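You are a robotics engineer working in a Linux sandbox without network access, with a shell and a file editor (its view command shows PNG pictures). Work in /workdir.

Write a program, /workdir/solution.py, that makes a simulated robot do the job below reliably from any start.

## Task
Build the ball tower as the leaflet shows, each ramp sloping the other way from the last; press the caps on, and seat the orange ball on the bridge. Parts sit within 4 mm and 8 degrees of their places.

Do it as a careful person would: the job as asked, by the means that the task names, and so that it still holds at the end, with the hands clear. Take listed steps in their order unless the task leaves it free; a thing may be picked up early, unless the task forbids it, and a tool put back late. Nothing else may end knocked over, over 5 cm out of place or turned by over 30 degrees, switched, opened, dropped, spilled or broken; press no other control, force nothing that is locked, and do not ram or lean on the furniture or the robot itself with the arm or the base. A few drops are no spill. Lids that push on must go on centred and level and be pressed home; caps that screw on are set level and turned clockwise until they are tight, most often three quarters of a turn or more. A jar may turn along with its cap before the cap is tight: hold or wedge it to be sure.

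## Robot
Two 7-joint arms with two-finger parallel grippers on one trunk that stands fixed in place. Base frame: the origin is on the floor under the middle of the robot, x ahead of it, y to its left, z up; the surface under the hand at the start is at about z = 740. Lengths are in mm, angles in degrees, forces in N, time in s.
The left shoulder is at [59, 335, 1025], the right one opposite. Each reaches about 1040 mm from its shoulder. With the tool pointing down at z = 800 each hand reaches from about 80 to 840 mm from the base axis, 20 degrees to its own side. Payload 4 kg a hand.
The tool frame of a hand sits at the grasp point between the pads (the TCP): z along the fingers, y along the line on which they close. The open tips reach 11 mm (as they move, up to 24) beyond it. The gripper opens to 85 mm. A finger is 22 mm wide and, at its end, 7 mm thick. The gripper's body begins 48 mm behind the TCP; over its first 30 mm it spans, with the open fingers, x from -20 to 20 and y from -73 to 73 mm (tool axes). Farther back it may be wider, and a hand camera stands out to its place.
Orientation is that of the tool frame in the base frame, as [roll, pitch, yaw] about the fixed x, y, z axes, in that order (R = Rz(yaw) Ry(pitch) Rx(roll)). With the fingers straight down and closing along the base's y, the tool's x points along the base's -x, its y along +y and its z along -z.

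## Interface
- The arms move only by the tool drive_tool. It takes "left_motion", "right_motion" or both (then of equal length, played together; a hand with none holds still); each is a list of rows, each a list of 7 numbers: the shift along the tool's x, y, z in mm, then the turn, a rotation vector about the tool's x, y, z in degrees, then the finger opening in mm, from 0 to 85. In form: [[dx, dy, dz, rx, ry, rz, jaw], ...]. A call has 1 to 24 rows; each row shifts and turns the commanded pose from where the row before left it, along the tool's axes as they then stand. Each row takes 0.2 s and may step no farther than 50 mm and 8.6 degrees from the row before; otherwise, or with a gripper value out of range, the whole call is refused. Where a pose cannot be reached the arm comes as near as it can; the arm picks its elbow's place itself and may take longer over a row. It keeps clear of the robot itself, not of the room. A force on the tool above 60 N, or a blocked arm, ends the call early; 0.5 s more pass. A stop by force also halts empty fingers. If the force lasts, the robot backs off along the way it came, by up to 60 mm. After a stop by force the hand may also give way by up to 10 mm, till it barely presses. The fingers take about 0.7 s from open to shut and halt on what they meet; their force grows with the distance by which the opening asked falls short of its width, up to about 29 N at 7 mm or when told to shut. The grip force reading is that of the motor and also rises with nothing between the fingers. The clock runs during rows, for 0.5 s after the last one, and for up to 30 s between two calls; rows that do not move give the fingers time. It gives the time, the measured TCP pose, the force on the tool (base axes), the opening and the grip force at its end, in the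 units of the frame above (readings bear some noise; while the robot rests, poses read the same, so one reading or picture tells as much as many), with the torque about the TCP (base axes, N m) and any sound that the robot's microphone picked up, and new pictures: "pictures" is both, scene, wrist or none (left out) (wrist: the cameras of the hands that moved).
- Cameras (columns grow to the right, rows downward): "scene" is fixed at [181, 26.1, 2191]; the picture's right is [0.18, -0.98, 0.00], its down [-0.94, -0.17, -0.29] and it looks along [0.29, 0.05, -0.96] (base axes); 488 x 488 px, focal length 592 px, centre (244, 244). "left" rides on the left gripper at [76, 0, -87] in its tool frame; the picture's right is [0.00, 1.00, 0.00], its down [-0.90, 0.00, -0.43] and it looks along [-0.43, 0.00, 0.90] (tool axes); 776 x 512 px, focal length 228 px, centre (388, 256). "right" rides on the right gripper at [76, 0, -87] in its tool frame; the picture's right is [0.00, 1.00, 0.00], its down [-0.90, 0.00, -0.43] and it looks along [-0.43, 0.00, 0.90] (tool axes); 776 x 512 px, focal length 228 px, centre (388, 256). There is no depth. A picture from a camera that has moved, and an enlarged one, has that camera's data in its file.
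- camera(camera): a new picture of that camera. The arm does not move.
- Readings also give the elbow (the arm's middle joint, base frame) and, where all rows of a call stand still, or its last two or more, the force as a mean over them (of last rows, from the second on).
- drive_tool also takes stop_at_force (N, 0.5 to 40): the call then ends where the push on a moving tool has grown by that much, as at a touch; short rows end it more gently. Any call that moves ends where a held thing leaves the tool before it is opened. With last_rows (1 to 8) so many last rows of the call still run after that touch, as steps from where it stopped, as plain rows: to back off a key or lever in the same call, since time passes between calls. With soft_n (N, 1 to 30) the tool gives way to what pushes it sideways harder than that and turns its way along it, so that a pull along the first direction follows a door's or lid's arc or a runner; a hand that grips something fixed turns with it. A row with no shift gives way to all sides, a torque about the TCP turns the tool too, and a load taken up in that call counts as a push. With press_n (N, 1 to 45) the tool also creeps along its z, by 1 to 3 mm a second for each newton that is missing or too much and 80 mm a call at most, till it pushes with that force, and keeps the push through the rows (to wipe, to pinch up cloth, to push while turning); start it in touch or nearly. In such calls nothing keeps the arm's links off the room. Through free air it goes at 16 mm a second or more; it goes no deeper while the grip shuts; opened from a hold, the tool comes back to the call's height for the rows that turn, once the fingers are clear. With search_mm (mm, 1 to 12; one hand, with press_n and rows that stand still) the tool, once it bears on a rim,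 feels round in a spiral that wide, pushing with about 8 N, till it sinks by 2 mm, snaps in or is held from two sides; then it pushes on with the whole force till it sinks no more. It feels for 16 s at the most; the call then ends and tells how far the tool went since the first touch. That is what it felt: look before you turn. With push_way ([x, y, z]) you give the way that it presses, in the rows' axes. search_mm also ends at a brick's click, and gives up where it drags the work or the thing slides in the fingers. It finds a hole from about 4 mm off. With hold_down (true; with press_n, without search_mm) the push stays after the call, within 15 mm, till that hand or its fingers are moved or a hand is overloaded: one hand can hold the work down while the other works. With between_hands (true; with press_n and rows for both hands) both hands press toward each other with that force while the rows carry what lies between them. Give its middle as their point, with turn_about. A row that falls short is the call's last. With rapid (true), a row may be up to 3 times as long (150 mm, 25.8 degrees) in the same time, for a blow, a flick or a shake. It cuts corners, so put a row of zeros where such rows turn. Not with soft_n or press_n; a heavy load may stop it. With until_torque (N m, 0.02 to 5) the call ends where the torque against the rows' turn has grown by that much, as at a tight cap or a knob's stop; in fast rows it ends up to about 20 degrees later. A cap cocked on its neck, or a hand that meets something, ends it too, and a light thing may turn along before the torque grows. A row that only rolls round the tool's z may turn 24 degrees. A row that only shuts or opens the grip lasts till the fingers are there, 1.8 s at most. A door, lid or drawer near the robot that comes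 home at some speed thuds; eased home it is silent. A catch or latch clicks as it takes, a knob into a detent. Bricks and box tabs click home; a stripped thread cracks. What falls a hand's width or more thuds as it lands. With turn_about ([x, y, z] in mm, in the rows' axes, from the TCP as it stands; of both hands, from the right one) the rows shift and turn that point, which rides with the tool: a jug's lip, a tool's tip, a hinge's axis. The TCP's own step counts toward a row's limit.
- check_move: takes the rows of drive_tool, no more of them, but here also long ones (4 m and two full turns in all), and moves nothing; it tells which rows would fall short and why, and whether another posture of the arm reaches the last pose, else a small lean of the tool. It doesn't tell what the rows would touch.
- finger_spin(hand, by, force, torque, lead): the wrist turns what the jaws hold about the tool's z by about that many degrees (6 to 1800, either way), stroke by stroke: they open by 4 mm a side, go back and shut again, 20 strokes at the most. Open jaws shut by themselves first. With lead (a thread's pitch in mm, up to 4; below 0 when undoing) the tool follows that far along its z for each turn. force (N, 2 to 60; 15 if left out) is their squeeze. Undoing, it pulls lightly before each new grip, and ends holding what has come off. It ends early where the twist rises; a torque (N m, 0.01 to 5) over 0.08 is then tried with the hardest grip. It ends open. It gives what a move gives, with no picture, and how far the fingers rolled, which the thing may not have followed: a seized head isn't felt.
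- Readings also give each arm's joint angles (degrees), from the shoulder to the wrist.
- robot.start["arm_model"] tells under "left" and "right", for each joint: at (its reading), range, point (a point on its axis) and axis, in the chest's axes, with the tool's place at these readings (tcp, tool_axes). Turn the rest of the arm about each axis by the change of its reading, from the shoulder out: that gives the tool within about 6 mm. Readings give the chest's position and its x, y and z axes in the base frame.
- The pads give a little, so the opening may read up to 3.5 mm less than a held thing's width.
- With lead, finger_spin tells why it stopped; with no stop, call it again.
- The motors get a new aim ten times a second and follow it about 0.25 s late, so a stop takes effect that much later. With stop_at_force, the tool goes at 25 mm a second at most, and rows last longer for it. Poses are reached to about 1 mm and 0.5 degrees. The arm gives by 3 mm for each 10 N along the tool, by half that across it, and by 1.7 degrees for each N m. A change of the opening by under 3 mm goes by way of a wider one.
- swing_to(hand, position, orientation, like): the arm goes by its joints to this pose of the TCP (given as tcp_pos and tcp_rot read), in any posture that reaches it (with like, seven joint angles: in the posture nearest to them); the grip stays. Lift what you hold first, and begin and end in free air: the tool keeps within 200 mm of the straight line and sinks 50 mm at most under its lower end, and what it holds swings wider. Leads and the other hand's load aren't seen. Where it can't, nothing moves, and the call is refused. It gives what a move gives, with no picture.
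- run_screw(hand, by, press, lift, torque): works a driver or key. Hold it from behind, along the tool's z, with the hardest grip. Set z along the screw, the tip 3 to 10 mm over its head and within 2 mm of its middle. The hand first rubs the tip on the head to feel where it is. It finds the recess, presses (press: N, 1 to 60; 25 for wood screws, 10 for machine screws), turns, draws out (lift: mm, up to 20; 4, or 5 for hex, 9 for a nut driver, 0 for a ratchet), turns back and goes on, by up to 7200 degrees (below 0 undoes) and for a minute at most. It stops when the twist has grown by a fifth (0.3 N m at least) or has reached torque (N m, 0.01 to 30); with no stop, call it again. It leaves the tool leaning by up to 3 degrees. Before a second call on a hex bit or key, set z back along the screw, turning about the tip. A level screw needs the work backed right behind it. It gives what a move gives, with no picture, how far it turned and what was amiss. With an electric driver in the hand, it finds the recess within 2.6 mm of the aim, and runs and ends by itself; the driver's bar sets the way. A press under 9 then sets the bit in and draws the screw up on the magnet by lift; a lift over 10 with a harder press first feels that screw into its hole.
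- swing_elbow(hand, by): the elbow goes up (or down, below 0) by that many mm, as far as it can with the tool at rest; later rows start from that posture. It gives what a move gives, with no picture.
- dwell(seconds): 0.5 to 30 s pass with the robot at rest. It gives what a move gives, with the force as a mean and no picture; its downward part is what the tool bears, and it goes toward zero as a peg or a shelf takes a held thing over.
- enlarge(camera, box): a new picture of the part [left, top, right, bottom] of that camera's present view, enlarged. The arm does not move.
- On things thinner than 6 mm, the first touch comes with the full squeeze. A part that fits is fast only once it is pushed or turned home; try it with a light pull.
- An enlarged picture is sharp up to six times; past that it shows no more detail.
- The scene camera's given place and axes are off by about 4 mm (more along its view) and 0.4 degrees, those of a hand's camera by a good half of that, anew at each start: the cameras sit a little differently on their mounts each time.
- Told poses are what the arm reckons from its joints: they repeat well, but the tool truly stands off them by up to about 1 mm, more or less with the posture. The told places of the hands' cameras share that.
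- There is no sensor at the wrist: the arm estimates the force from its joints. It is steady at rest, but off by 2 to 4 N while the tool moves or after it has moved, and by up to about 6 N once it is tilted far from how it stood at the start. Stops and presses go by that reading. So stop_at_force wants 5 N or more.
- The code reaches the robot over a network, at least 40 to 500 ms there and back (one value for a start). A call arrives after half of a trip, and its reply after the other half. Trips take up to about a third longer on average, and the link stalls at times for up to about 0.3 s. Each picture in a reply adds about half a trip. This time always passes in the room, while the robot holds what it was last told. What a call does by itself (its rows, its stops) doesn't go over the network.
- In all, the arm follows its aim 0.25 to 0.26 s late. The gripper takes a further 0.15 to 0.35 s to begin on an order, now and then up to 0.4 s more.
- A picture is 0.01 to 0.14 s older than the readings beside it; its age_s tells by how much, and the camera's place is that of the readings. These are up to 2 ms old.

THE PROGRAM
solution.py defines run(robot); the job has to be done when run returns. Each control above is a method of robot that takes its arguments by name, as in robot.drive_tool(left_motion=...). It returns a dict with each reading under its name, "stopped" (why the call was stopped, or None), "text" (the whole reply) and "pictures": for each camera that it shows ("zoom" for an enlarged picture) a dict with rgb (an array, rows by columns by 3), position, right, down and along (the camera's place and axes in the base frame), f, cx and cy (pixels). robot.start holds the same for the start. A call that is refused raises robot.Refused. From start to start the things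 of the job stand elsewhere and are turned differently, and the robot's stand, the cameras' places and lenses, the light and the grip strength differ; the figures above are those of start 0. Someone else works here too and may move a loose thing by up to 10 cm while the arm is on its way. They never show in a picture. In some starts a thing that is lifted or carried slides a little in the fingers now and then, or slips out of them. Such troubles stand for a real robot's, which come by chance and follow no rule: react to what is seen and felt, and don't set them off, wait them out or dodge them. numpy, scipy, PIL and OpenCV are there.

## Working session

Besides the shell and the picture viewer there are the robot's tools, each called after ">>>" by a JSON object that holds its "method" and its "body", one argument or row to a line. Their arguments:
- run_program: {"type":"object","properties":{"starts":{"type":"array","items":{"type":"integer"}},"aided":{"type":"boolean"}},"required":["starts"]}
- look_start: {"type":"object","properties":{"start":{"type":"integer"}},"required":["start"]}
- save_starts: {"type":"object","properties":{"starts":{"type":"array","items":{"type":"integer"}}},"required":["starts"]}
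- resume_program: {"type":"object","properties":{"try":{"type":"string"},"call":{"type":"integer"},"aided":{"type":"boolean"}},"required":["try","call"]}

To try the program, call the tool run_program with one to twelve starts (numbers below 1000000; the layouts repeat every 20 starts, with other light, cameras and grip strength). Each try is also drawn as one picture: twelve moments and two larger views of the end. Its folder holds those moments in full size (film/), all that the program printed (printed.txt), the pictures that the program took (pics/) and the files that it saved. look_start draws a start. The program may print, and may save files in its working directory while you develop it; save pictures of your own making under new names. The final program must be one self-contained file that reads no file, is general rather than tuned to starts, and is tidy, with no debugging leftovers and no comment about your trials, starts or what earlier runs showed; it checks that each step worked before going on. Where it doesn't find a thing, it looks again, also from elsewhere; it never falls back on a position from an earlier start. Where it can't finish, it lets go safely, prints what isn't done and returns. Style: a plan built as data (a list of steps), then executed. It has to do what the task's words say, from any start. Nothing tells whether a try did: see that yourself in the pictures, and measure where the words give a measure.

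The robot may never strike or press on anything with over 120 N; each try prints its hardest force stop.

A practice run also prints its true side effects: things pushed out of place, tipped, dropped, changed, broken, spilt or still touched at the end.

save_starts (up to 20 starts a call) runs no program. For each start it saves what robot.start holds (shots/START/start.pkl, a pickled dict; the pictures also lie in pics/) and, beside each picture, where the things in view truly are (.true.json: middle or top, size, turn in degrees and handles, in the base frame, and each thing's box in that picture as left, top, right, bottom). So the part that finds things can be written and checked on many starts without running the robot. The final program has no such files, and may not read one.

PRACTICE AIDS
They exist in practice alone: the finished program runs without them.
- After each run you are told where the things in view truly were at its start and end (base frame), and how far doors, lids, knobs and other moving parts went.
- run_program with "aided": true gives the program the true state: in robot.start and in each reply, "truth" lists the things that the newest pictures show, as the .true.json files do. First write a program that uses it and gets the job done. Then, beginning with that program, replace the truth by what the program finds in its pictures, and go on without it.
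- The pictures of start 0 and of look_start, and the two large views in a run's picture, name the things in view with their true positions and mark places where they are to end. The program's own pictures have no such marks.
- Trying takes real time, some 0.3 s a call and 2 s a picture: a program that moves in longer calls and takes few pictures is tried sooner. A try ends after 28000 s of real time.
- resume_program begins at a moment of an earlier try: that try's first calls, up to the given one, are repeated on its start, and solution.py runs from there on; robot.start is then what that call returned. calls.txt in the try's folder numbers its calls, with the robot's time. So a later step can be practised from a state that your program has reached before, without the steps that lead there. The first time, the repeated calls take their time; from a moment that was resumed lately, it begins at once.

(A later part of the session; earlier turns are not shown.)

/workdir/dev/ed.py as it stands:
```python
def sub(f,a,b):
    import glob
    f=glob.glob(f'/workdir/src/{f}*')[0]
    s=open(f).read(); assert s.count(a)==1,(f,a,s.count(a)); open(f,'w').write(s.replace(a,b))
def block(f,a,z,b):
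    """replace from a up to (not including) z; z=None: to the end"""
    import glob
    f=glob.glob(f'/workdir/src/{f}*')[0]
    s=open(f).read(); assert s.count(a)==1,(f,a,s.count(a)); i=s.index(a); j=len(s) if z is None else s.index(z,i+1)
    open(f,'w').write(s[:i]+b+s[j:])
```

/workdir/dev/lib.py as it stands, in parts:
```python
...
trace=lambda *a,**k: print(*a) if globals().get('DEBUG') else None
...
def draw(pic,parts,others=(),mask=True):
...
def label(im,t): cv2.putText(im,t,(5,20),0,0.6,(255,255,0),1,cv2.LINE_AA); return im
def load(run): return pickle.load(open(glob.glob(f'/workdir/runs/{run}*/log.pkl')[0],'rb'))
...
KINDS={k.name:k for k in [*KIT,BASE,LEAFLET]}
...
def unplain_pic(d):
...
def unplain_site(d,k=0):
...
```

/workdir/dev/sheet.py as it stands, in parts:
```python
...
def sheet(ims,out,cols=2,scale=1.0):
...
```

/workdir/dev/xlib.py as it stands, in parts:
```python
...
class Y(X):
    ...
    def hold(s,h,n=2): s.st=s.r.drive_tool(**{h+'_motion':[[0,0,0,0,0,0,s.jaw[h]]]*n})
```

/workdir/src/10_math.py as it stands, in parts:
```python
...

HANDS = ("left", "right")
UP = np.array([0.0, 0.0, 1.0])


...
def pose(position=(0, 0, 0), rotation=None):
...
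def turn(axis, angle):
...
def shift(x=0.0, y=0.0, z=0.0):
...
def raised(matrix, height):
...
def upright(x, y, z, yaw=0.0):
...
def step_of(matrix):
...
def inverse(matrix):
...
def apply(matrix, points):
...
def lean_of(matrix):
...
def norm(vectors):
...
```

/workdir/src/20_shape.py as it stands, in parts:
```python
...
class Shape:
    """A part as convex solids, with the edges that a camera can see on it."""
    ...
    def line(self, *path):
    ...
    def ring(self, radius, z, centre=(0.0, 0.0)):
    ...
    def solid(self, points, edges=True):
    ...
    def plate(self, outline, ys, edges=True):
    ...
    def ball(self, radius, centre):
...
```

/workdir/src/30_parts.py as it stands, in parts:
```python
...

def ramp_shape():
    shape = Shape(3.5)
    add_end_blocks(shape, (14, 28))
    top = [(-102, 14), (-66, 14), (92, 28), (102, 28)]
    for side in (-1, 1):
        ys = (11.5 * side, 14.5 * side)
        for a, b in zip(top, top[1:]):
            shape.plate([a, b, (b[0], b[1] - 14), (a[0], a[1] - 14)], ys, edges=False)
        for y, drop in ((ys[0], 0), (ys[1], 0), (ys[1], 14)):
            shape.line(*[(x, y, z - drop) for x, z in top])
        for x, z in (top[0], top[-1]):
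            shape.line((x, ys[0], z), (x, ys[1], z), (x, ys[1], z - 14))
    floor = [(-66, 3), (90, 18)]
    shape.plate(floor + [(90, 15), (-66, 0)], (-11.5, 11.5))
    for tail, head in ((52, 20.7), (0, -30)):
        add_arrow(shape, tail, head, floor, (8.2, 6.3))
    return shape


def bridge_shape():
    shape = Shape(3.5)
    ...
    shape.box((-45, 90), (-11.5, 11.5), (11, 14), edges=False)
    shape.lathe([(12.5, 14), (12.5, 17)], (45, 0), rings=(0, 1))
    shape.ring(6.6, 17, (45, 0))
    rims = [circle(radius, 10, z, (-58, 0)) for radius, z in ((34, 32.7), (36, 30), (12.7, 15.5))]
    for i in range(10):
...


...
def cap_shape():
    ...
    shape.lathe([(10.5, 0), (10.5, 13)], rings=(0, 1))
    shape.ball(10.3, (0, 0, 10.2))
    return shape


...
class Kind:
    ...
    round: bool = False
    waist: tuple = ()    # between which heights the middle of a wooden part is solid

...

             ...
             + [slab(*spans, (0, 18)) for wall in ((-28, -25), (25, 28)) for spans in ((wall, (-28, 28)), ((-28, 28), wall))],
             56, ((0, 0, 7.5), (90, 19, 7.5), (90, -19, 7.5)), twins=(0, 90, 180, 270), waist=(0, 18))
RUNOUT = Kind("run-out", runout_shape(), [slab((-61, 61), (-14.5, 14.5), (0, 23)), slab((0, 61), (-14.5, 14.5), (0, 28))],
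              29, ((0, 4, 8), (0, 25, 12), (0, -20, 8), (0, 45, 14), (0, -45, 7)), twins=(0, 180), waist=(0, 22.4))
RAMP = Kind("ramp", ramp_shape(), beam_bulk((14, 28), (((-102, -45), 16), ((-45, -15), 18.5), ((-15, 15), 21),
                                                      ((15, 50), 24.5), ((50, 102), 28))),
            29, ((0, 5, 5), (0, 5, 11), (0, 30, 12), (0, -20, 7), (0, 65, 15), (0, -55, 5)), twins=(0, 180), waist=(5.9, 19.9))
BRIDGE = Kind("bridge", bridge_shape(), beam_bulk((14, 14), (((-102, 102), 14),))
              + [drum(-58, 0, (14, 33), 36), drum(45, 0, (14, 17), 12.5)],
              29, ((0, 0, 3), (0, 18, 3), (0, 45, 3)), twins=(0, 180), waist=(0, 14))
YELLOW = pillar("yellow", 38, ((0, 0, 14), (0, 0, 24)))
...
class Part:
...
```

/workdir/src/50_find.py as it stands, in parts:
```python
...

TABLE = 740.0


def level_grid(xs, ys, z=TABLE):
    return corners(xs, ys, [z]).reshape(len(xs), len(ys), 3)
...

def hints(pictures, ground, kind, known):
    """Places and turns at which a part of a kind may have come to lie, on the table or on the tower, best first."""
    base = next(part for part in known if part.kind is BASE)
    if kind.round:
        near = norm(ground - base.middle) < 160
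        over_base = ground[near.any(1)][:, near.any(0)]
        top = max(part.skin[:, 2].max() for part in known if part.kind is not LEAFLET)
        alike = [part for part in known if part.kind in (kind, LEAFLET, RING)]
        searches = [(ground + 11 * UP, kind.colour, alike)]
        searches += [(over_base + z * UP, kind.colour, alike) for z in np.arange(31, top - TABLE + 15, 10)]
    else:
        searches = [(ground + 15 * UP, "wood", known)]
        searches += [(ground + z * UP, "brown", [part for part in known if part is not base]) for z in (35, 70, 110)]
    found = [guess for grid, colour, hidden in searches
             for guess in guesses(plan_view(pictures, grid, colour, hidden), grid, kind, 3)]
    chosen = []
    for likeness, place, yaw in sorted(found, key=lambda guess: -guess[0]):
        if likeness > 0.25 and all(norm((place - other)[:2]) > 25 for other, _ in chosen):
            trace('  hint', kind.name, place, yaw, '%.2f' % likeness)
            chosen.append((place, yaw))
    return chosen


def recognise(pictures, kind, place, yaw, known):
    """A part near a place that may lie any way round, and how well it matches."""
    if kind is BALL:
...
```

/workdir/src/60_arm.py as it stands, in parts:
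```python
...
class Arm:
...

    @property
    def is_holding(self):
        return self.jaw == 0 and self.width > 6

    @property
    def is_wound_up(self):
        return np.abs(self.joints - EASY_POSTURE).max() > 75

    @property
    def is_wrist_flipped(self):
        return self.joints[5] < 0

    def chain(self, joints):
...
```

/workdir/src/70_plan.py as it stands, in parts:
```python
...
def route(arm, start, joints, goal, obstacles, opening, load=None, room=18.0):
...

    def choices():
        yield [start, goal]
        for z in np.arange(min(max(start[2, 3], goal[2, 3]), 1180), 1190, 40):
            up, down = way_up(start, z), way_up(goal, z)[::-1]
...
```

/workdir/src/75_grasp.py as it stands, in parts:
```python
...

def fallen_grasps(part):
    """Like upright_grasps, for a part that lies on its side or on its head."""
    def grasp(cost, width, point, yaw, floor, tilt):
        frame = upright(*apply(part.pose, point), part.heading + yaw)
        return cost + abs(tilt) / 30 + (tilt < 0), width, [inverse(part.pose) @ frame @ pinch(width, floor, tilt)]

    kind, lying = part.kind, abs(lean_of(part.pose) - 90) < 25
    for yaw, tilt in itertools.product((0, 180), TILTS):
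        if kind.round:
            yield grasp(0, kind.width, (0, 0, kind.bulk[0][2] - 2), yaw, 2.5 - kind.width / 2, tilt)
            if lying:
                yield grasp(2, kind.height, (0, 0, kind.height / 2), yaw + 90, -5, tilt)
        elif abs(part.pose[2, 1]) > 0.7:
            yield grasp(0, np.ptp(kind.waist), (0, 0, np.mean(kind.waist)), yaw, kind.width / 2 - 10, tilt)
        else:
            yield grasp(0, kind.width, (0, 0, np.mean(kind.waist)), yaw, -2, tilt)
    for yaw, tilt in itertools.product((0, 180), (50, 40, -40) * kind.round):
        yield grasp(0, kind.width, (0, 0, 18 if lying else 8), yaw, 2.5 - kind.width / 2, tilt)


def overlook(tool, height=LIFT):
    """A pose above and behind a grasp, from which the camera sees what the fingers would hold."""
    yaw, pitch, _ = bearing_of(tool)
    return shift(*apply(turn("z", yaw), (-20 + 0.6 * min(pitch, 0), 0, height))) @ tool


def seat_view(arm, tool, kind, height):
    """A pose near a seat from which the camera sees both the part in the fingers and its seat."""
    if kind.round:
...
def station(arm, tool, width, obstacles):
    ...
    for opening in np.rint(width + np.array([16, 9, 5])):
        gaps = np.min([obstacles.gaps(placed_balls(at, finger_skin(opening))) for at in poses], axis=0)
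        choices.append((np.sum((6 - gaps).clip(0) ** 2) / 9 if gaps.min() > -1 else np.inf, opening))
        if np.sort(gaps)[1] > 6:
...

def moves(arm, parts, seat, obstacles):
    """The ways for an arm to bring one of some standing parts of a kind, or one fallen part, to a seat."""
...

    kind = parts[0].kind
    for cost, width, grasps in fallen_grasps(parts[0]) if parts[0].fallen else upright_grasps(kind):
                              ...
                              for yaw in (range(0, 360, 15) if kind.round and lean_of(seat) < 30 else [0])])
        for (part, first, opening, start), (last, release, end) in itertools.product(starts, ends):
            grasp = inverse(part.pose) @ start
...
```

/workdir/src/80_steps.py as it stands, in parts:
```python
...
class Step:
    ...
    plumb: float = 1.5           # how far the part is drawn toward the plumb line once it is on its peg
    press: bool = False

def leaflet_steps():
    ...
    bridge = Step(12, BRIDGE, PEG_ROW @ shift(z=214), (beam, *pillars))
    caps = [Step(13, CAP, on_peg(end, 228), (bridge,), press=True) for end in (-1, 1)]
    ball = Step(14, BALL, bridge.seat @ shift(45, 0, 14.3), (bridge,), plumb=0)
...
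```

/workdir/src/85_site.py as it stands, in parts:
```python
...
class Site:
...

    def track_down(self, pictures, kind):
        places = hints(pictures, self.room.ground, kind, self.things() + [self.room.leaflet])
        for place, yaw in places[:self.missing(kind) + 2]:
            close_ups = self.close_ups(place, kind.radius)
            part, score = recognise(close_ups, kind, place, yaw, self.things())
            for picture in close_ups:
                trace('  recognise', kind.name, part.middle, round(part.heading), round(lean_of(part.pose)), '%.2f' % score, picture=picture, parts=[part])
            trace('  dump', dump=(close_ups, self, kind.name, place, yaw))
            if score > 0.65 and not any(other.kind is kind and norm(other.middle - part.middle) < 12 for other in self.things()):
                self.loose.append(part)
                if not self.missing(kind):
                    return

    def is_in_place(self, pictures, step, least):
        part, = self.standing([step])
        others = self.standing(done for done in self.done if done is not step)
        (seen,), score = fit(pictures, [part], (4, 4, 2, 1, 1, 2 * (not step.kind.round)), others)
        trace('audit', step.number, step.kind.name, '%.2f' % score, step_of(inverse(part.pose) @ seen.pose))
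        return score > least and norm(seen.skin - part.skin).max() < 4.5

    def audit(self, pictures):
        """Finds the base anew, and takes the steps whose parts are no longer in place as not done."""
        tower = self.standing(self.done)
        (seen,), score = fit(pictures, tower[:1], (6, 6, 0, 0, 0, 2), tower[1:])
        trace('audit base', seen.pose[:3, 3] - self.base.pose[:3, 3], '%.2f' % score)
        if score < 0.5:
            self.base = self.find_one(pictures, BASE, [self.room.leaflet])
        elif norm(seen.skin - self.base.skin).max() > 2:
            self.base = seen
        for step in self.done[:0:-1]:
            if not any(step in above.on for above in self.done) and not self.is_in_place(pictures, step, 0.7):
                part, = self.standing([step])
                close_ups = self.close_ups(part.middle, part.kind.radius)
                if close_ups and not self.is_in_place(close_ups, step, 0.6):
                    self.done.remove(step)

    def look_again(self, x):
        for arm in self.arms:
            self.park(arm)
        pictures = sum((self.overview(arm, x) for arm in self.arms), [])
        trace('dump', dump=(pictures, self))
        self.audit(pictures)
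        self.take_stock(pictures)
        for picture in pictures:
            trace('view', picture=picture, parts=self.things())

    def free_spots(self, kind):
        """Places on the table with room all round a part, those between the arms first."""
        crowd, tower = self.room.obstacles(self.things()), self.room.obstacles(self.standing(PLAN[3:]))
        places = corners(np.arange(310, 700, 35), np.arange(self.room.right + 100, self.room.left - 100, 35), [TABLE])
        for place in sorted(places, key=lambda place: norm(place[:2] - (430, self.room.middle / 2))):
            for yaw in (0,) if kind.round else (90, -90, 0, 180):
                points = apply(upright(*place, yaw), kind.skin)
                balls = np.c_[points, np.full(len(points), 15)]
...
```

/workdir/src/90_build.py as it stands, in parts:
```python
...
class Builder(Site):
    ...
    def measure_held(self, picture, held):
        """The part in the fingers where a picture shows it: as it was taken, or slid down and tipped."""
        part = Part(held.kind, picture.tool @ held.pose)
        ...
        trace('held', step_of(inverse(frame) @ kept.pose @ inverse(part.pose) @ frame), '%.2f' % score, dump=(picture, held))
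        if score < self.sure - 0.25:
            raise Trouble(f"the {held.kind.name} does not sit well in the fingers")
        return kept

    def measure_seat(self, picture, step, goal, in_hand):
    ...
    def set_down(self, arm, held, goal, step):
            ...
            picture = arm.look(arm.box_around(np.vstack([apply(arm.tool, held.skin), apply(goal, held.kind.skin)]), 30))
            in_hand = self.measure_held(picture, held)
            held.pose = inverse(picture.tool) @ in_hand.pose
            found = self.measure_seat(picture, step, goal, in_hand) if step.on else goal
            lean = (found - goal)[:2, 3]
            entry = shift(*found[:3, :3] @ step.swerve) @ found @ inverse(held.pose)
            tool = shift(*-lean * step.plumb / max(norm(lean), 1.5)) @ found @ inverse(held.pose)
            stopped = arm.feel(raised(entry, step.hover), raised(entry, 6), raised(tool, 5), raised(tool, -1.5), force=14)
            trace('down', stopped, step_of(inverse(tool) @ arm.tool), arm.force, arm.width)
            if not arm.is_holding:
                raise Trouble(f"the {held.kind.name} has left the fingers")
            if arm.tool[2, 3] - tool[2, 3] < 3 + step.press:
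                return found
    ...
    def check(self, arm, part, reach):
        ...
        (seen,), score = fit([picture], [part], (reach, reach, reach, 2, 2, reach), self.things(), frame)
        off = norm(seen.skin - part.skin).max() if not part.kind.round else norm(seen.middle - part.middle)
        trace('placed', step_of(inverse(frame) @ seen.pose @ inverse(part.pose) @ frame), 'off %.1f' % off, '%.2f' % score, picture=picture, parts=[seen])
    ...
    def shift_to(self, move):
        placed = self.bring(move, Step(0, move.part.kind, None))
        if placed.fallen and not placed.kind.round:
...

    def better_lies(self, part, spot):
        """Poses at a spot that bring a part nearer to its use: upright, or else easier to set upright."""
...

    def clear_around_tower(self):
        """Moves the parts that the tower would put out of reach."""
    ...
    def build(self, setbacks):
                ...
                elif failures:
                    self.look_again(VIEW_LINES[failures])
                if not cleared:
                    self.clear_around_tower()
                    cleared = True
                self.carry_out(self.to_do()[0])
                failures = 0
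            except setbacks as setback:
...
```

View /workdir/v/a.png

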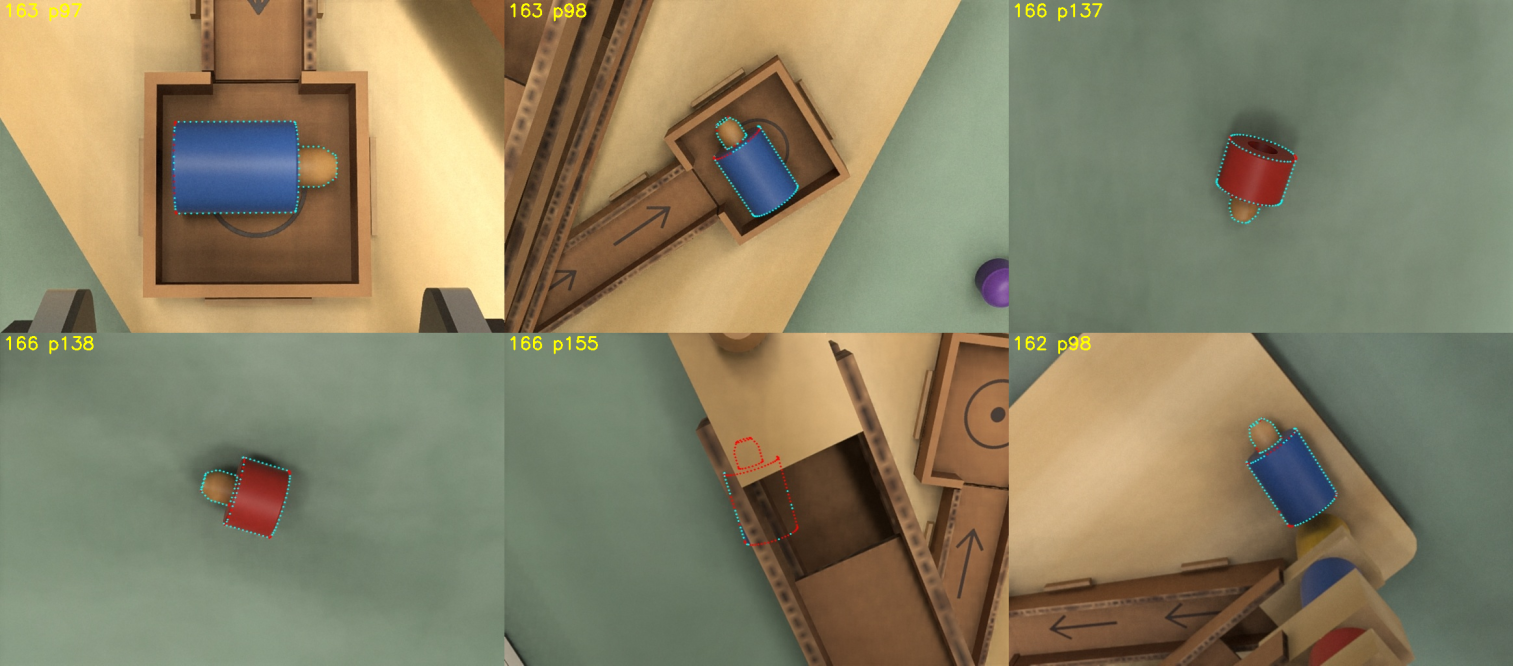

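```bash
cd /workdir && cp -r src /tmp/src_019 && python3 - <<'E'
import sys; sys.path.insert(0,'dev')
from ed import *
block('30','def ramp_shape():','def bridge_shape','''def ramp_shape():
    shape = Shape(3.5)
    add_end_blocks(shape, (14, 28))
    top, bottom = [(-102, 14), (-66, 14), (92, 28), (102, 28)], [(-102, 0), (-62, 0), (92, 11), (102, 11)]
    for side in (-1, 1):
        ys = (11.5 * side, 14.5 * side)
        for i in range(3):
            shape.plate(top[i:i + 2] + bottom[i:i + 2], ys, edges=False)
        for y, edge in ((ys[0], top), (ys[1], top), (ys[1], bottom)):
            shape.line(*[(x, y, z) for x, z in edge])
        for (x, high), (_, low) in ((top[0], bottom[0]), (top[-1], bottom[-1])):
            shape.line((x, ys[0], high), (x, ys[1], high), (x, ys[1], low))
    floor = [(-66, 3), (90, 18)]
    shape.plate(floor + [(90, 15), (-66, 0)], (-11.5, 11.5))
    for tail, head in ((52, 20.7), (0, -30)):
        add_arrow(shape, tail, head, floor, (8.2, 6.3))
    return shape


''')
sub('30','''rings=(0, 1))
    add_peg(shape, 0, 0, height)''','''rings=(0, 1))
    shape.ring(5.4, 0)
    add_peg(shape, 0, 0, height)''')
sub('30','''    shape.ball(10.3, (0, 0, 10.2))''','''    shape.ring(5.4, 0)
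    shape.ball(10.3, (0, 0, 10.35))''')
sub('30','''    waist: tuple = ()    # between which heights the middle of a wooden part is solid''','''    waist: tuple = ()    # (x, bottom, top) of a wooden part's side wall, at two places''')
sub('30','waist=(0, 18))','\n             waist=((-28, 0, 18), (28, 0, 18)))')
sub('30',', waist=(0, 22.4))',',\n              waist=((-61, 0, 16.8), (61, 0, 28)))')
sub('30',', waist=(5.9, 19.9))',',\n            waist=((-62, 0, 14.4), (92, 11, 28)))')
sub('30','waist=(0, 14))','waist=((-102, 0, 14), (102, 0, 14)))')
sub('30','twins=(0, 90, 180, 270), \n','twins=(0, 90, 180, 270),\n')
block('75','def fallen_grasps(part):','def overlook','''def fallen_grasps(part):
    """Like upright_grasps, for a part that lies on its side or on its head."""
    def level(height, yaw=0):
        return inverse(part.pose) @ upright(*apply(part.pose, height * UP), part.heading + yaw)

    kind, lying = part.kind, abs(lean_of(part.pose) - 90) < 25
    if kind.round:
        body, low = 2 * kind.bulk[0][2], 2.5 - kind.width / 2
        holds = [(0, kind.width, level(body / 2 - 2), low, TILTS), (0, kind.width, level(18 if lying else 8), low, (50, 40, -40))]
        if lying:
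            holds += [(2, kind.height, level(kind.height / 2, 90), -5, TILTS)]
            holds += [(3, body, level(body / 2, 90), 6, TILTS)] * (kind is not CAP)
    else:
        holds, (xs, bottoms, tops) = [], np.transpose(kind.waist)
        slope = np.degrees(np.arctan(np.ptp(bottoms + tops) / 2 / np.ptp(xs)))
        for (rank, x), depth in itertools.product(enumerate(dict.fromkeys(hold[1] for hold in kind.holds)), (10, 6)):
            bottom, top = np.interp(x, xs, bottoms), np.interp(x, xs, tops)
            frame, cost = shift(x, 0, (bottom + top) / 2) @ turn("y", -slope), rank + 2 * (depth < 10)
            if abs(part.pose[2, 1]) > 0.7:
                holds.append((cost, top - bottom, frame @ turn("x", -np.copysign(90, part.pose[2, 1])), kind.width / 2 - depth, TILTS))
            else:
                holds.append((cost, kind.width, frame @ turn("x", 180), (top - bottom) / 2 - depth, TILTS))
    for (cost, width, frame, floor, tilts), yaw in itertools.product(holds, (0, 180)):
        for tilt in tilts:
            yield cost + abs(tilt) / 30 + (tilt < 0), width, [frame @ turn("z", yaw) @ pinch(width, floor, tilt)]


''')
sub('75','''        gaps = np.min([obstacles.gaps(placed_balls(at, finger_skin(opening))) for at in poses], axis=0)
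''','''        fingers = [placed_balls(at, finger_skin(opening)) for at in poses] + [placed_balls(tool, finger_skin(round(width + 5)))]
        gaps = obstacles.gaps(*fingers)
''')
block('50','def hints(pictures','def recognise','''def hints(pictures, ground, kind, known):
    """Places and turns at which a part of a kind may have come to lie, on the table or on the tower, best first."""
    base = next(part for part in known if part.kind is BASE)
    near = norm(ground - base.middle) < 150 + kind.radius
    over_base = ground[near.any(1)][:, near.any(0)]
    top = max(part.skin[:, 2].max() for part in known if part.kind is not LEAFLET) - TABLE
    if kind.round:
        alike = [part for part in known if part.kind in (kind, LEAFLET, RING)]
        searches = [(ground + 11 * UP, kind.colour, alike)]
        searches += [(over_base + z * UP, kind.colour, alike) for z in np.arange(31, top + 15, 10)]
    else:
        searches = [(ground + 15 * UP, "wood", known)]
        searches += [(over_base + z * UP, "brown", [part for part in known if part is not base])
                     for z in np.arange(35, top + 20, 25)]
    found = [guess for grid, colour, hidden in searches
             for guess in guesses(plan_view(pictures, grid, colour, hidden), grid, kind, 3)]
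    chosen = []
    for likeness, place, yaw in sorted(found, key=lambda guess: -guess[0]):
        if likeness > 0.25 and all(norm((place - other)[:2]) > max(25, kind.radius / 2) for other, _ in chosen):
            trace('  hint', kind.name, place, yaw, '%.2f' % likeness)
            chosen.append((place, yaw))
    return chosen


''')
block('50','def recognise',None,'''def agreement(pictures, part, others):
    """How well a part matches pictures whose cameras may each stand a little off."""
    views = outlines(pictures, [part], others)
    hits = [len(view.points) * fit([view.picture], [part], (1.2, 1.2, 1.2, 0, 0, 0), others)[1] for view in views]
    return sum(hits) / max(sum(len(view.points) for view in views), 60)


def recognise(pictures, kind, place, yaw, known):
    """A part near a place that may lie any way round, and how well it matches."""
    if kind is BALL:
        turns = [pose()]
    elif kind.round:
        leans = (90, 130, 165) if kind is CAP else (60, 90, 120)
        turns = [pose()] + [turn("z", way) @ turn("y", lean) for lean in leans for way in range(0, 360, 30)]
    else:
        slope = np.degrees(10 / kind.radius)
        turns = [turn("z", yaw + twin) @ turn("y", pitch) @ turn("x", roll)
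                 for twin in kind.twins for pitch in (-slope, 1, slope) for roll in (0, 45, -45, 90, -90, 180)]
    parts = [Part(kind, shift(*place - apply(rotation, kind.middle)) @ rotation) for rotation in turns]
    rough = [refit(pictures, part, 12, known) for part in parts]
    best = [part for part, _ in rough[:1] + sorted(rough[1:], key=lambda result: -result[1])[:5]]
    fine = [refit(pictures, refit(pictures, part, 6, known)[0], 3, known)[0] for part in best]
    return max(((part, agreement(pictures, part, known) + 0.04 * (not part.fallen)) for part in fine), key=lambda result: result[1])


''')
E
cat > dev/t22.py <<'E'
exec(open('/workdir/dev/lib.py').read())
import re
for d in sorted(glob.glob('/workdir/runs/020*')):
    seen=set()
    T=open(d+'/trace.txt').read()
    L=pickle.load(open(d+'/truth.pkl','rb'))
    for m in re.finditer(r' c(\d+)   recognise ([a-z -]+) \[(.*?)\] (\S+) (\S+) (\S+)',T):
        key=(m[2],tuple(np.round(np.array(m[3].split(),float)/20)))
        if key in seen: continue
        seen.add(key)
        P,S,name,place,yaw=pickle.load(open(d+'/d%03d.pkl'%int(m[1]),'rb')); P=[unplain_pic(p) for p in P]; B=unplain_site(S,int(d[-3:]))
        t=time.time(); part,sc=recognise(P,KINDS[name],place,yaw,B.things())
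        print(d[-3:],m[1],name[:6],len(P),'old',m[3],m[4],m[5],m[6],'new',part.middle.round(),round(part.heading),round(lean_of(part.pose)),'%.2f'%sc,'%ds'%(time.time()-t),flush=True)
E
timeout 570 python3 dev/t22.py
```

```text
162 42 ramp 3 old 572.  302.3 758.4 -86 2 0.89 new [572. 302. 758.] -86 1 0.93 12s
162 152 ramp 3 old 577.2 230.2 745.5 -86 175 0.56 new [577. 230. 744.] -86 176 0.55 10s
162 160 ramp 3 old 507.8 -65.  754.4 16 90 0.79 new [508. -65. 754.] 16 90 0.94 11s
162 219 blue p 3 old 328.4  82.5 770.4 81 89 0.82 new [327.  72. 771.] -98 92 0.79 5s
162 320 ramp 3 old 455.3 124.3 765.3 178 6 0.60 new [450. 125. 760.] -1 8 0.69 9s
162 421 ramp 3 old 453.5 111.5 781.1 -179 98 0.60 new [453. 123. 752.] 179 8 0.93 8s
162 438 blue p 3 old 328.   82.9 766.4 83 91 0.53 new [327.  72. 771.] -98 90 0.75 4s
162 512 blue p 3 old 372.9  81.4 849.3 -198 127 0.27 new [378.  88. 852.] -3 84 0.34 6s
162 519 blue p 3 old 339.3  75.7 816.  81 89 0.27 new [332.  78. 800.] -96 101 0.33 5s
162 563 cap 3 old 847.  327.2 749.8 0 0 0.97 new [847. 327. 750.] 0 0 1.02 4s
162 611 ramp 3 old 511.6 -60.9 755.  19 100 0.62 new [511. -62. 757.] 19 101 0.60 10s
162 618 ramp 3 old 459.7 -75.4 756.2 -169 102 0.47 new [463. -75. 757.] -169 101 0.46 11s
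162 632 blue p 3 old 325.9  78.4 749.2 -4 87 0.73 new [328.  83. 770.] 82 89 0.67 4s
163 117 yellow 3 old  631.4 -317.4  750.8 -28 88 0.82 new [ 631. -317.  751.] -28 88 0.82 6s
163 227 red pi 3 old  513.1 -202.1  772.7 0 0 0.96 new [ 513. -202.  773.] 0 0 1.00 5s
163 407 blue p 3 old  531.7 -119.3  775.1 -32 89 0.77 new [ 532. -119.  775.] -32 89 0.79 6s
163 565 blue p 3 old  523.1 -114.4  774.8 -210 89 0.72 new [ 532. -120.  775.] -30 88 0.76 6s
166 248 red pi 3 old  517.7 -138.8  752.  -265 89 0.68 new [ 518. -139.  752.] -265 89 0.85 5s
166 301 ramp 3 old 430.3 175.8 767.3 6 90 0.81 new [430. 176. 767.] 6 89 0.93 11s
166 424 ramp 3 old  210.3 -453.2  844.2 -179 103 0.16 new [ 206. -453.  847.] 179 103 0.16 10s
166 432 ramp 3 old 491.7 131.5 794.4 -94 95 0.24 new [493. 127. 813.] 96 95 0.30 11s
166 439 ramp 3 old 375.1 171.  756.9 11 89 0.41 new [378. 171. 762.] 10 89 0.49 10s
166 446 blue p 3 old  859.1 -142.8  759.6 0 0 0.95 new [ 859. -143.  759.] 0 0 1.01 5s
166 622 blue p 3 old 639.3  66.7 771.  -98 91 0.79 new [639.  67. 771.] -98 89 0.79 5s
168 42 ramp 3 old 579.4 364.5 759.  -88 1 0.94 new [579. 365. 759.] -88 2 0.98 11s
168 133 yellow 3 old 363.9  -6.4 773.  0 180 0.98 new [364.  -6. 784.] 0 0 1.01 5s
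168 202 yellow 3 old  425.3 -140.4  751.1 -1 90 0.85 new [ 425. -140.  751.] -1 89 0.86 5s
168 271 ramp 3 old 494.7 -60.1 754.9 -179 90 0.81 new [495. -60. 755.] -179 89 0.94 10s
169 259 red pi 3 old  522.2 -110.4  750.9 46 90 0.85 new [ 522. -110.  751.] 46 90 0.85 5s
169 326 blue p 3 old 343.4  27.6 770.9 -211 90 0.86 new [343.  28. 771.] -211 89 0.88 6s
169 406 ramp 3 old 486.8  75.6 751.  174 176 0.54 new [475.  80. 759.] 174 11 0.63 8s
169 413 ramp 3 old 477.7  20.8 777.7 178 172 0.87 new [478.  21. 778.] 178 173 0.89 10s
169 419 run-ou 3 old 506.9  76.  762.8 175 79 0.74 new [512.  75. 760.] 174 79 0.73 6s
169 457 ramp 3 old 467.   79.8 751.8 -6 11 0.78 new [477.  79. 751.] -6 13 0.74 8s
169 464 run-ou 3 old 535.5  33.7 811.2 174 103 0.74 new [534.  36. 803.] 169 105 0.75 8s
169 502 run-ou 3 old 447.9  32.7 844.4 173 97 0.81 new [448.  33. 844.] 173 97 0.82 9s
169 556 ramp 3 old 478.1  18.6 795.4 178 8 0.90 new [478.  19. 795.] 178 8 0.94 13s
169 562 run-ou 3 old 457.7  82.8 774.  174 79 0.81 new [457.  83. 774.] 175 79 0.82 6s
169 615 run-ou 3 old 444.7  83.6 772.3 173 79 0.77 new [444.  84. 776.] 175 79 0.76 6s
170 133 yellow 3 old  573.6 -120.8  772.8 0 180 0.98 new [ 574. -121.  783.] 0 0 1.00 6s
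```

```bash
cd /workdir && cat > dev/t23.py <<'E'
exec(open('/workdir/dev/lib.py').read())
ims=[]
for s,c in ((162,438),(163,117),(163,407)):
    P,S,name,place,yaw=pickle.load(open(f'/workdir/runs/020_start{s}/d{c:03d}.pkl','rb')); P=[unplain_pic(p) for p in P]; B=unplain_site(S,s)
    part,sc=recognise(P,KINDS[name],place,yaw,B.things())
    for p in P:
        (q,),s1=fit([p],[part],(1.2,1.2,1.2,0,0,0),B.things())
        im=draw(p,[q],B.things(),False); c0=p.project(q.middle)[0].astype(int).clip((130,110),(640,400))
        im=cv2.resize(im[c0[1]-110:c0[1]+110,c0[0]-130:c0[0]+130],None,fx=1.6,fy=1.6)
        ims.append(label(im,'%.2f %.1f px/mm'%(s1,p.project(q.middle)[1])))
sheet(ims,'/workdir/v/a.png',cols=3,scale=1)
E
python3 dev/t23.py
```

```text
(no output)
```

View /workdir/v/a.png

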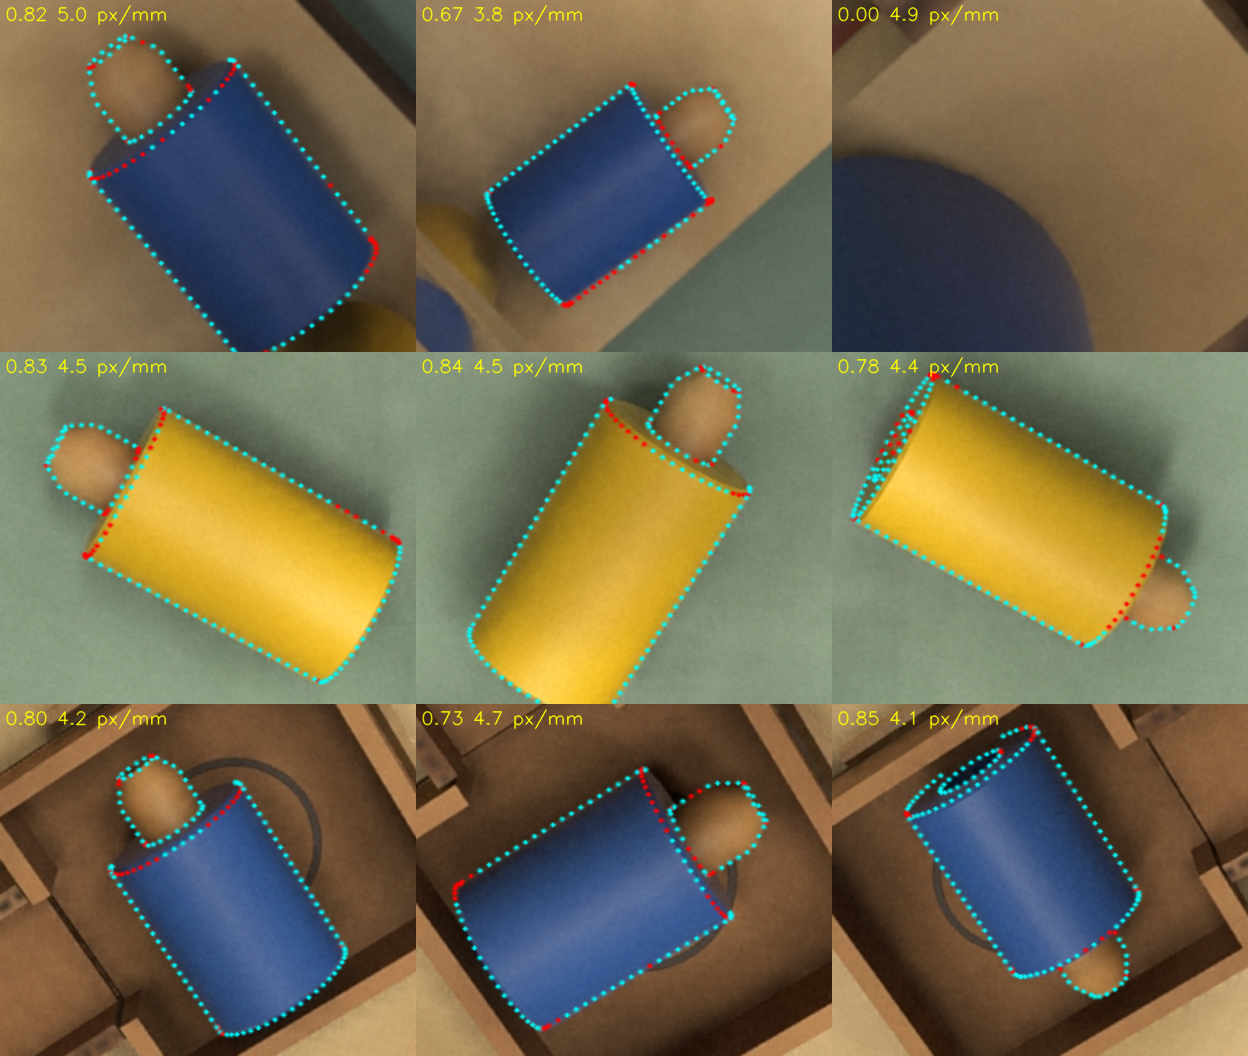

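```bash
cd /workdir && python3 - <<'E'
import sys; sys.path.insert(0,'dev')
from ed import *
sub('20','''    @property
    def vertices(self):''','''    def depth(self, points):
        """How deep the deepest of some points is inside a solid."""
        return max(-(points @ faces[:, :3].T + faces[:, 3]).max(1).min() for faces in self.faces)

    @property
    def vertices(self):''')
block('50','def recognise',None,'''def is_possible(part, known):
    """Whether a part is clear of the table and of the known parts."""
    points = apply(part.pose, np.vstack([part.kind.shape.points, part.kind.shape.vertices]))
    depths = [other.kind.shape.depth(apply(inverse(other.pose), points)) for other in known
              if norm(other.middle - part.middle) < other.kind.radius + part.kind.radius]
    return max([TABLE - points[:, 2].min(), *depths]) < 4.5


def recognise(pictures, kind, place, yaw, known):
    """A part near a place that may lie any way round, and how well it matches."""
    def at(rotation, middle):
        return Part(kind, shift(*middle - apply(rotation, kind.middle)) @ rotation)

    def ranked(parts, reach):
        results = [refit(pictures, part, reach, known) for part in parts]
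        return [part for part, score in sorted(results, key=lambda result: -result[1] - is_possible(result[0], known))]

    if kind is BALL:
        turns = [pose()]
    elif kind.round:
        leans = (90, 130, 165) if kind is CAP else (60, 90, 120)
        turns = [pose()] + [turn("z", way) @ turn("y", lean) for lean in leans for way in range(0, 360, 30)]
    else:
        slope = np.degrees(10 / kind.radius)
        turns = [turn("z", yaw + twin) @ turn("y", pitch) @ turn("x", roll)
                 for twin in kind.twins for pitch in (-slope, 1, slope) for roll in (0, 45, -45, 90, -90, 180)]
    rough = ranked([at(rotation, place) for rotation in turns], 12)[:4]
    first = pose(rotation=rough[0].pose[:3, :3])
    alike = [first @ turn(axis, 180) for axis in ("x" if kind.round else "xyz")] + [pose()] * kind.round
    rough += [at(rotation, rough[0].middle) for rotation in alike if kind is not BALL]
    fine = [part for part in ranked(ranked(rough, 12), 4) if is_possible(part, known)]
    scored = [(part, agreement(pictures, part, known) + 0.04 * (not part.fallen)) for part in fine]
    return max(scored, key=lambda result: result[1], default=(rough[0], 0.0))


''')
sub('30','''    @property
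    def fallen(self):
        return lean_of(self.pose) > 30
''','''    @property
    def fallen(self):
        return lean_of(self.pose) > 30

    @property
    def astray(self):
        """Whether the part does anything but stand on the table."""
        return lean_of(self.pose) > 4 or self.pose[2, 3] > TABLE + 6

    def distance_to(self, other):
        return norm(self.middle - other.middle) if self.kind.round else norm(self.skin - other.skin).max()
''')
sub('50','''TABLE = 740.0


''','')
sub('10','''HANDS = ("left", "right")
''','''HANDS = ("left", "right")
TABLE = 740.0
''')
block('85','    def track_down(self','    def is_in_place','''    def track_down(self, pictures, kind):
        """Looks closely at the places where missing parts of a kind may lie, and takes the best matches."""
        seen = []
        for place, yaw in hints(pictures, self.room.ground, kind, self.things() + [self.room.leaflet])[:self.missing(kind) + 2]:
            if sum(score > (0.75 if kind.round else 0.86) for _, score in seen) < self.missing(kind):
                close_ups = self.close_ups(place, kind.radius)
                part, score = recognise(close_ups, kind, place, yaw, self.things() + [part for part, score in seen if score > 0.75])
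                seen.append((part, score))
                for picture in close_ups:
                    trace('  recognise', kind.name, part.middle, round(part.heading), round(lean_of(part.pose)), '%.2f' % score, picture=picture, parts=[part])
                trace('  dump', dump=(close_ups, self, kind.name, place, yaw))
        for part, score in sorted(seen, key=lambda result: -result[1]):
            twice = any(other.kind is kind and norm(other.middle - part.middle) < 12 for other in self.things())
            if score > (0.62 if kind.round else 0.72) and self.missing(kind) and not twice:
                self.loose.append(part)

''')
block('85','    def is_in_place','    def free_spots','''    def is_in_place(self, pictures, step, least):
        """Whether a step's part is where it belongs, or else too well hidden to tell."""
        part, = self.standing([step])
        others = self.standing(done for done in self.done if done is not step) + self.loose
        (seen,), score = fit(pictures, [part], (4, 4, 2, 1, 1, 2 * (not step.kind.round)), others)
        trace('audit', step.number, step.kind.name, '%.2f' % score, step_of(inverse(part.pose) @ seen.pose))
        return score > least and seen.distance_to(part) < 4.5

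    def audit(self, pictures):
        """Takes the steps whose parts are no longer in place as not done; tells whether there were any."""
        before = len(self.done)
        for step in self.done[:0:-1]:
            if not any(step in above.on for above in self.done) and not self.is_in_place(pictures, step, 0.7):
                part, = self.standing([step])
                close_ups = self.close_ups(part.middle, part.kind.radius)
                covered = any(other.astray and norm(other.skin[:, None] - part.skin).min() < 15 for other in self.loose)
                if close_ups and not self.is_in_place(close_ups, step, 0.6) and not (covered and step.number < 3):
                    self.done.remove(step)
        return len(self.done) < before

    def find_base_anew(self, pictures):
        tower = self.standing(self.done)
        (seen,), score = fit(pictures, tower[:1], (6, 6, 0, 0, 0, 2), tower[1:])
        trace('audit base', seen.pose[:3, 3] - self.base.pose[:3, 3], '%.2f' % score)
        if score < 0.5:
            self.base = self.find_one(pictures, BASE, [self.room.leaflet])
        elif seen.distance_to(self.base) > 2:
            self.base = seen

    def note_seated(self):
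        """Takes the steps as done whose parts turn out to sit on their seats."""
        for step, part in itertools.product(self.to_do(), list(self.loose)):
            ready = step not in self.done and not step.press and all(below in self.done for below in step.on)
            if ready and part.kind is step.kind and not part.fallen and part.distance_to(*self.standing([step])) < 3:
                self.loose.remove(part)
                self.done.append(step)

    def look_again(self, x):
        for arm in self.arms:
            self.park(arm)
        pictures = sum((self.overview(arm, x) for arm in self.arms), [])
        trace('dump', dump=(pictures, self))
        self.find_base_anew(pictures)
        self.take_stock(pictures)
        if self.audit(pictures):
            self.take_stock(pictures)
        self.note_seated()
        for picture in pictures:
            trace('view', picture=picture, parts=self.things())

''')
sub('85','"""Whether a step\'s part is where it belongs, or else too well hidden to tell."""\n        ','')
sub('90',"off = norm(seen.skin - part.skin).max() if not part.kind.round else norm(seen.middle - part.middle)","off = seen.distance_to(part)")
block('90','    def better_lies','    def clear_around_tower','''    def righting(self, part, spots, things, limit=np.inf):
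        """A move that sets a part upright at one of some spots, or tips a wooden one so that it falls upright."""
        for spot in spots:
            roll = np.degrees(np.arctan2(part.pose[2, 1], part.pose[2, 2]))
            if part.fallen and not part.kind.round:
                seat = resting(part.kind, spot @ turn("x", roll - np.copysign(min(abs(roll), 57), roll)), spot[:3, 3]).pose
            elif lean_of(part.pose) > 115:
                seat = resting(part.kind, spot @ turn("y", 80), spot[:3, 3]).pose
            else:
                seat = spot
            move = self.choose([part], seat, things)
            if move and self.effort(Part(part.kind, spot)) < limit:
                return move
        return None

    def laying(self, part, spots):
        """A move that lays a fallen part at one of some spots, turned so that it can be set upright from there."""
        on_side = turn("y", 90) if part.kind.round else turn("x", np.copysign(90, part.pose[2, 1]))
        for spot, yaw in itertools.product(spots, (180, 135, -135, 90, -90) if part.kind.round else (0, 180)):
            laid = resting(part.kind, spot @ turn("z", yaw) @ on_side, spot[:3, 3])
            move = self.choose([part], laid.pose, self.things())
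            if move and self.righting(laid, [spot], self.things(but=part) + [laid]):
                return move
        return None

    def rearrange(self, part, limit=np.inf):
        """Moves a part to a handy place on the table, setting it upright; tells whether there was a way."""
        if not any(True for arm in self.arms for _ in holds_within_reach(arm, [part], self.obstacles(arm, self.things()))):
            return False
        spots = list(itertools.islice(self.free_spots(part.kind), 0, 80, 5))
        move = self.righting(part, spots, self.things(), limit) or part.fallen and self.laying(part, spots)
        if move:
            self.shift_to(move)
        return bool(move)

    def tidy_up(self):
        """Stands the parts that have gone astray back on the table, before the tower grows in the way."""
        for _ in range(6):
            if not any(self.rearrange(part) for part in list(self.loose) if part.astray and part.kind is not RING):
                return

''')
block('75','def moves(arm','    kind = parts','''def best_stations(arm, tools, width, obstacles):
    costs = [(*station(arm, tool, width, obstacles), index) for index, tool in enumerate(tools)]
    return [(cost, opening, tools[index]) for cost, opening, index in sorted(costs)[:4] if cost < np.inf]


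def holds_within_reach(arm, parts, obstacles):
    """Each way of holding that an arm can use on one of some standing parts of a kind, or on one fallen part."""
    for cost, width, grasps in fallen_grasps(parts[0]) if parts[0].fallen else upright_grasps(parts[0].kind):
        starts = [(part, *start) for part in parts
                  for start in best_stations(arm, [part.pose @ grasp for grasp in grasps], width, obstacles)]
        if starts:
            yield cost, width, grasps[0], starts


def moves(arm, parts, seat, obstacles):
    """The ways for an arm to bring one of some parts to a seat."""
''')
block('75','    kind = parts[0].kind','        for (part, first','''    for cost, width, hold, starts in holds_within_reach(arm, parts, obstacles):
        drop = max(TABLE + 2 - apply(seat @ hold, finger_skin(round(width + 6))[:, :3])[:, 2].min(), 0)
        yaws = range(0, 360, 15) if parts[0].kind.round and lean_of(seat) < 30 else [0]
        tools = [upright(*seat[:3, 3] + drop * UP, yaw) @ shift(*-seat[:3, 3]) @ seat @ hold for yaw in yaws]
        ends = best_stations(arm, tools, width, obstacles)
''')
sub('90','''                    self.look_again(VIEW_LINES[failures])
                if not cleared:''','''                    self.look_again(VIEW_LINES[failures])
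                    if failures < 4:
                        self.tidy_up()
                if not cleared:''')
sub('90','''                self.carry_out(self.to_do()[0])
''','''                for step in self.to_do()[:1]:
                    self.carry_out(step)
''')
# held part: lenient when only setting it on the table; settle after a stop
sub('90','''        if score < self.sure - 0.25:
            raise Trouble(f"the {held.kind.name} does not sit well in the fingers")
        return kept
''','''        return kept if score > self.sure - 0.25 else None
''')
sub('90','''        """The part in the fingers where a picture shows it: as it was taken, or slid down and tipped."""''',
'''        """The part in the fingers where a picture shows it, as it was taken or slid down and tipped; else None."""''')
sub('90','''            in_hand = self.measure_held(picture, held)
            held.pose = inverse(picture.tool) @ in_hand.pose
''','''            in_hand = self.measure_held(picture, held)
            if in_hand:
                held.pose = inverse(picture.tool) @ in_hand.pose
            elif step.on:
                raise Trouble(f"the {held.kind.name} does not sit well in the fingers")
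''')
sub('90','''            stopped = arm.feel(raised(entry, step.hover), raised(entry, 6), raised(tool, 5), raised(tool, -1.5), force=14)
            trace('down', stopped, step_of''','''            if arm.feel(raised(entry, step.hover), raised(entry, 6), raised(tool, 5), raised(tool, -1.5), force=14):
                if arm.is_holding and arm.tool[2, 3] - tool[2, 3] < 13:  # the hand gives way after a stop
                    arm.feel(raised(tool, 2), force=10)
            trace('down', step_of''')
sub('90',"< 3 + step.press:","< step.slack:")
sub('90',"Step(0, move.part.kind, None))","Step(0, move.part.kind, None, slack=9))")
sub('80',"    press: bool = False","    slack: float = 3.5           # how far over its seat the part may stop and still be let go\n    press: bool = False")
sub('80',"press=True)","slack=4.5, press=True)")
# low carry
sub('70','''    def choices():
        yield [start, goal]
''','''    def low_carries():
        """Ways that keep a load just over the loose parts until it nears its goal."""
        lifted = raised(start, max(TABLE + 70 - apply(start, load.skin)[:, 2].min(), 0))
        way = lifted[:3, 3] - goal[:3, 3]
        for share in np.array([130, 190, 250]) / max(norm(way[:2]), 1):
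            if way[2] < -40 and share < 0.85:
                near = shift(*share * way[:2]) @ goal
                yield [start, lifted, raised(near, way[2]), near, goal]

    def choices():
        yield from low_carries() if load else ()
        yield [start, goal]
''')
E
sed -n '/def route/,$p' src/70_plan.py | head -5; timeout 560 python3 dev/t22.py | cut -c1-20,52-
```

```text
def route(arm, start, joints, goal, obstacles, opening, load=None, room=18.0):
    """The lowest clear path between two poses with the joint angles at its end, or None."""
    def gaps(tool, links=None):
        return obstacles.gaps(*robot_balls(tool, [apply(tool, WRIST)] * 3 if links is None else links, opening, load))

162 42 ramp 3 old 57[572. 302. 758.] -86 1 0.93 11s
162 152 ramp 3 old 5ew [577. 232. 744.] -86 176 0.00 9s
162 160 ramp 3 old 5 [508. -65. 754.] 16 90 0.94 11s
162 219 blue p 3 oldew [327.  72. 771.] -98 92 0.81 5s
162 320 ramp 3 old 4 [452. 125. 760.] -1 8 0.00 8s
162 421 ramp 3 old 4ew [452. 125. 758.] 178 4 0.00 8s
162 438 blue p 3 oldew [327.  72. 771.] -98 91 0.72 3s
162 512 blue p 3 old7 new [379.  91. 844.] -174 66 0.38 6s
162 519 blue p 3 oldew [326.  80. 797.] 82 80 0.29 5s
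162 563 cap 3 old 8447. 327. 750.] 0 0 1.02 4s
162 611 ramp 3 old 5w [511. -62. 757.] 19 101 0.60 10s
162 618 ramp 3 old 4new [471. -73. 757.] -169 101 0.49 10s
162 632 blue p 3 oldew [329.  89. 759.] 0 0 0.22 3s
163 117 yellow 3 old82 new [ 631. -317.  751.] -28 88 0.82 5s
163 227 red pi 3 oldnew [ 513. -202.  773.] 0 0 1.00 5s
163 407 blue p 3 old77 new [ 532. -119.  775.] -32 89 0.81 5s
163 565 blue p 3 old.72 new [ 532. -120.  774.] -30 90 0.79 6s
166 248 red pi 3 old.68 new [ 518. -139.  752.] -265 89 0.85 5s
166 301 ramp 3 old 4[430. 176. 767.] 6 89 0.93 10s
166 424 ramp 3 old  16 new [ 204. -459.  845.] -6 103 0.14 10s
166 432 ramp 3 old 4w [493. 119. 809.] 96 95 0.29 11s
166 439 ramp 3 old 3 [389. 172. 763.] 10 89 0.53 10s
166 446 blue p 3 oldnew [ 859. -143.  759.] 0 0 1.02 4s
166 622 blue p 3 oldnew [639.  67. 771.] -98 89 0.79 5s
168 42 ramp 3 old 57[579. 365. 759.] -88 2 0.98 10s
168 133 yellow 3 oldew [364.  -6. 784.] 0 0 1.02 5s
168 202 yellow 3 old5 new [ 425. -140.  751.] -1 89 0.86 5s
168 271 ramp 3 old 4ew [495. -60. 755.] -179 89 0.94 11s
169 259 red pi 3 old5 new [ 522. -110.  751.] 46 90 0.85 5s
169 326 blue p 3 old new [343.  28. 771.] -211 89 0.88 5s
169 406 ramp 3 old 4ew [483.  77. 761.] -6 9 0.00 7s
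169 413 ramp 3 old 4ew [478.  21. 778.] 178 173 0.88 9s
169 419 run-ou 3 oldnew [500.  53. 789.] -7 73 0.81 6s
169 457 ramp 3 old 4 [467.  80. 753.] -6 11 0.00 7s
169 464 run-ou 3 old new [535.  19. 781.] 179 169 0.73 9s
169 502 run-ou 3 oldnew [449.  33. 844.] 173 97 0.82 9s
169 556 ramp 3 old 4 [478.  19. 795.] 178 8 0.94 14s
169 562 run-ou 3 oldnew [456.  83. 774.] -6 79 0.81 6s
169 615 run-ou 3 oldnew [442.  84. 774.] 175 79 0.77 7s
170 133 yellow 3 old8 new [ 574. -121.  783.] 0 0 1.00 5s
```

```bash
cd /workdir && python3 - <<'E'
import sys; sys.path.insert(0,'dev')
from ed import *
block('50','    first = pose(rotation','    fine = [part','''    best, first = rough[0], pose(rotation=rough[0].pose[:3, :3])
    if kind.round:
        rough += [at(pose(), best.middle)] + [at(first @ turn("x", 180), best.middle)] * (kind is not BALL)
    else:
        rough += [at(first @ turn(axis, 180), best.middle) for axis in "xyz"]
        rough += [Part(kind, part.pose @ shift(x)) for part in rough[:2] for x in (-44, -22, 22, 44)]
''')
sub('50','default=(rough[0], 0.0)','default=(best, 0.0)')
sub('85','(0.75 if kind.round else 0.86)','(0.75 if kind.round else 0.88)')
sub('85','(0.62 if kind.round else 0.72)','(0.62 if kind.round else 0.82)')
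E
cat > dev/t23.py <<'E'
exec(open('/workdir/dev/lib.py').read())
ims=[]
A=[int(a) for a in sys.argv[2:]]
for s,c in zip(A[::2],A[1::2]):
    P,S,name,place,yaw=pickle.load(open(f'/workdir/runs/{sys.argv[1]}_start{s}/d{c:03d}.pkl','rb')); P=[unplain_pic(p) for p in P]; B=unplain_site(S,s)
    part,sc=recognise(P,KINDS[name],place,yaw,B.things()); print(part.middle,part.heading,lean_of(part.pose),sc)
    for p in P:
        (q,),s1=fit([p],[part],(1.2,1.2,1.2,0,0,0),B.things())
        ims.append(label(draw(p,[q],B.things(),False),'%.2f'%s1))
sheet(ims,'/workdir/v/a.png',cols=3,scale=.62)
E
python3 dev/t23.py 020 162 611 166 439
```

```text
[511.14 -61.87 756.64] 19.173318977806588 101.31500061035037 0.6024200518582541
[429.93 175.99 767.24] 10.326698215757858 88.28303209143708 0.9359286293592863
```

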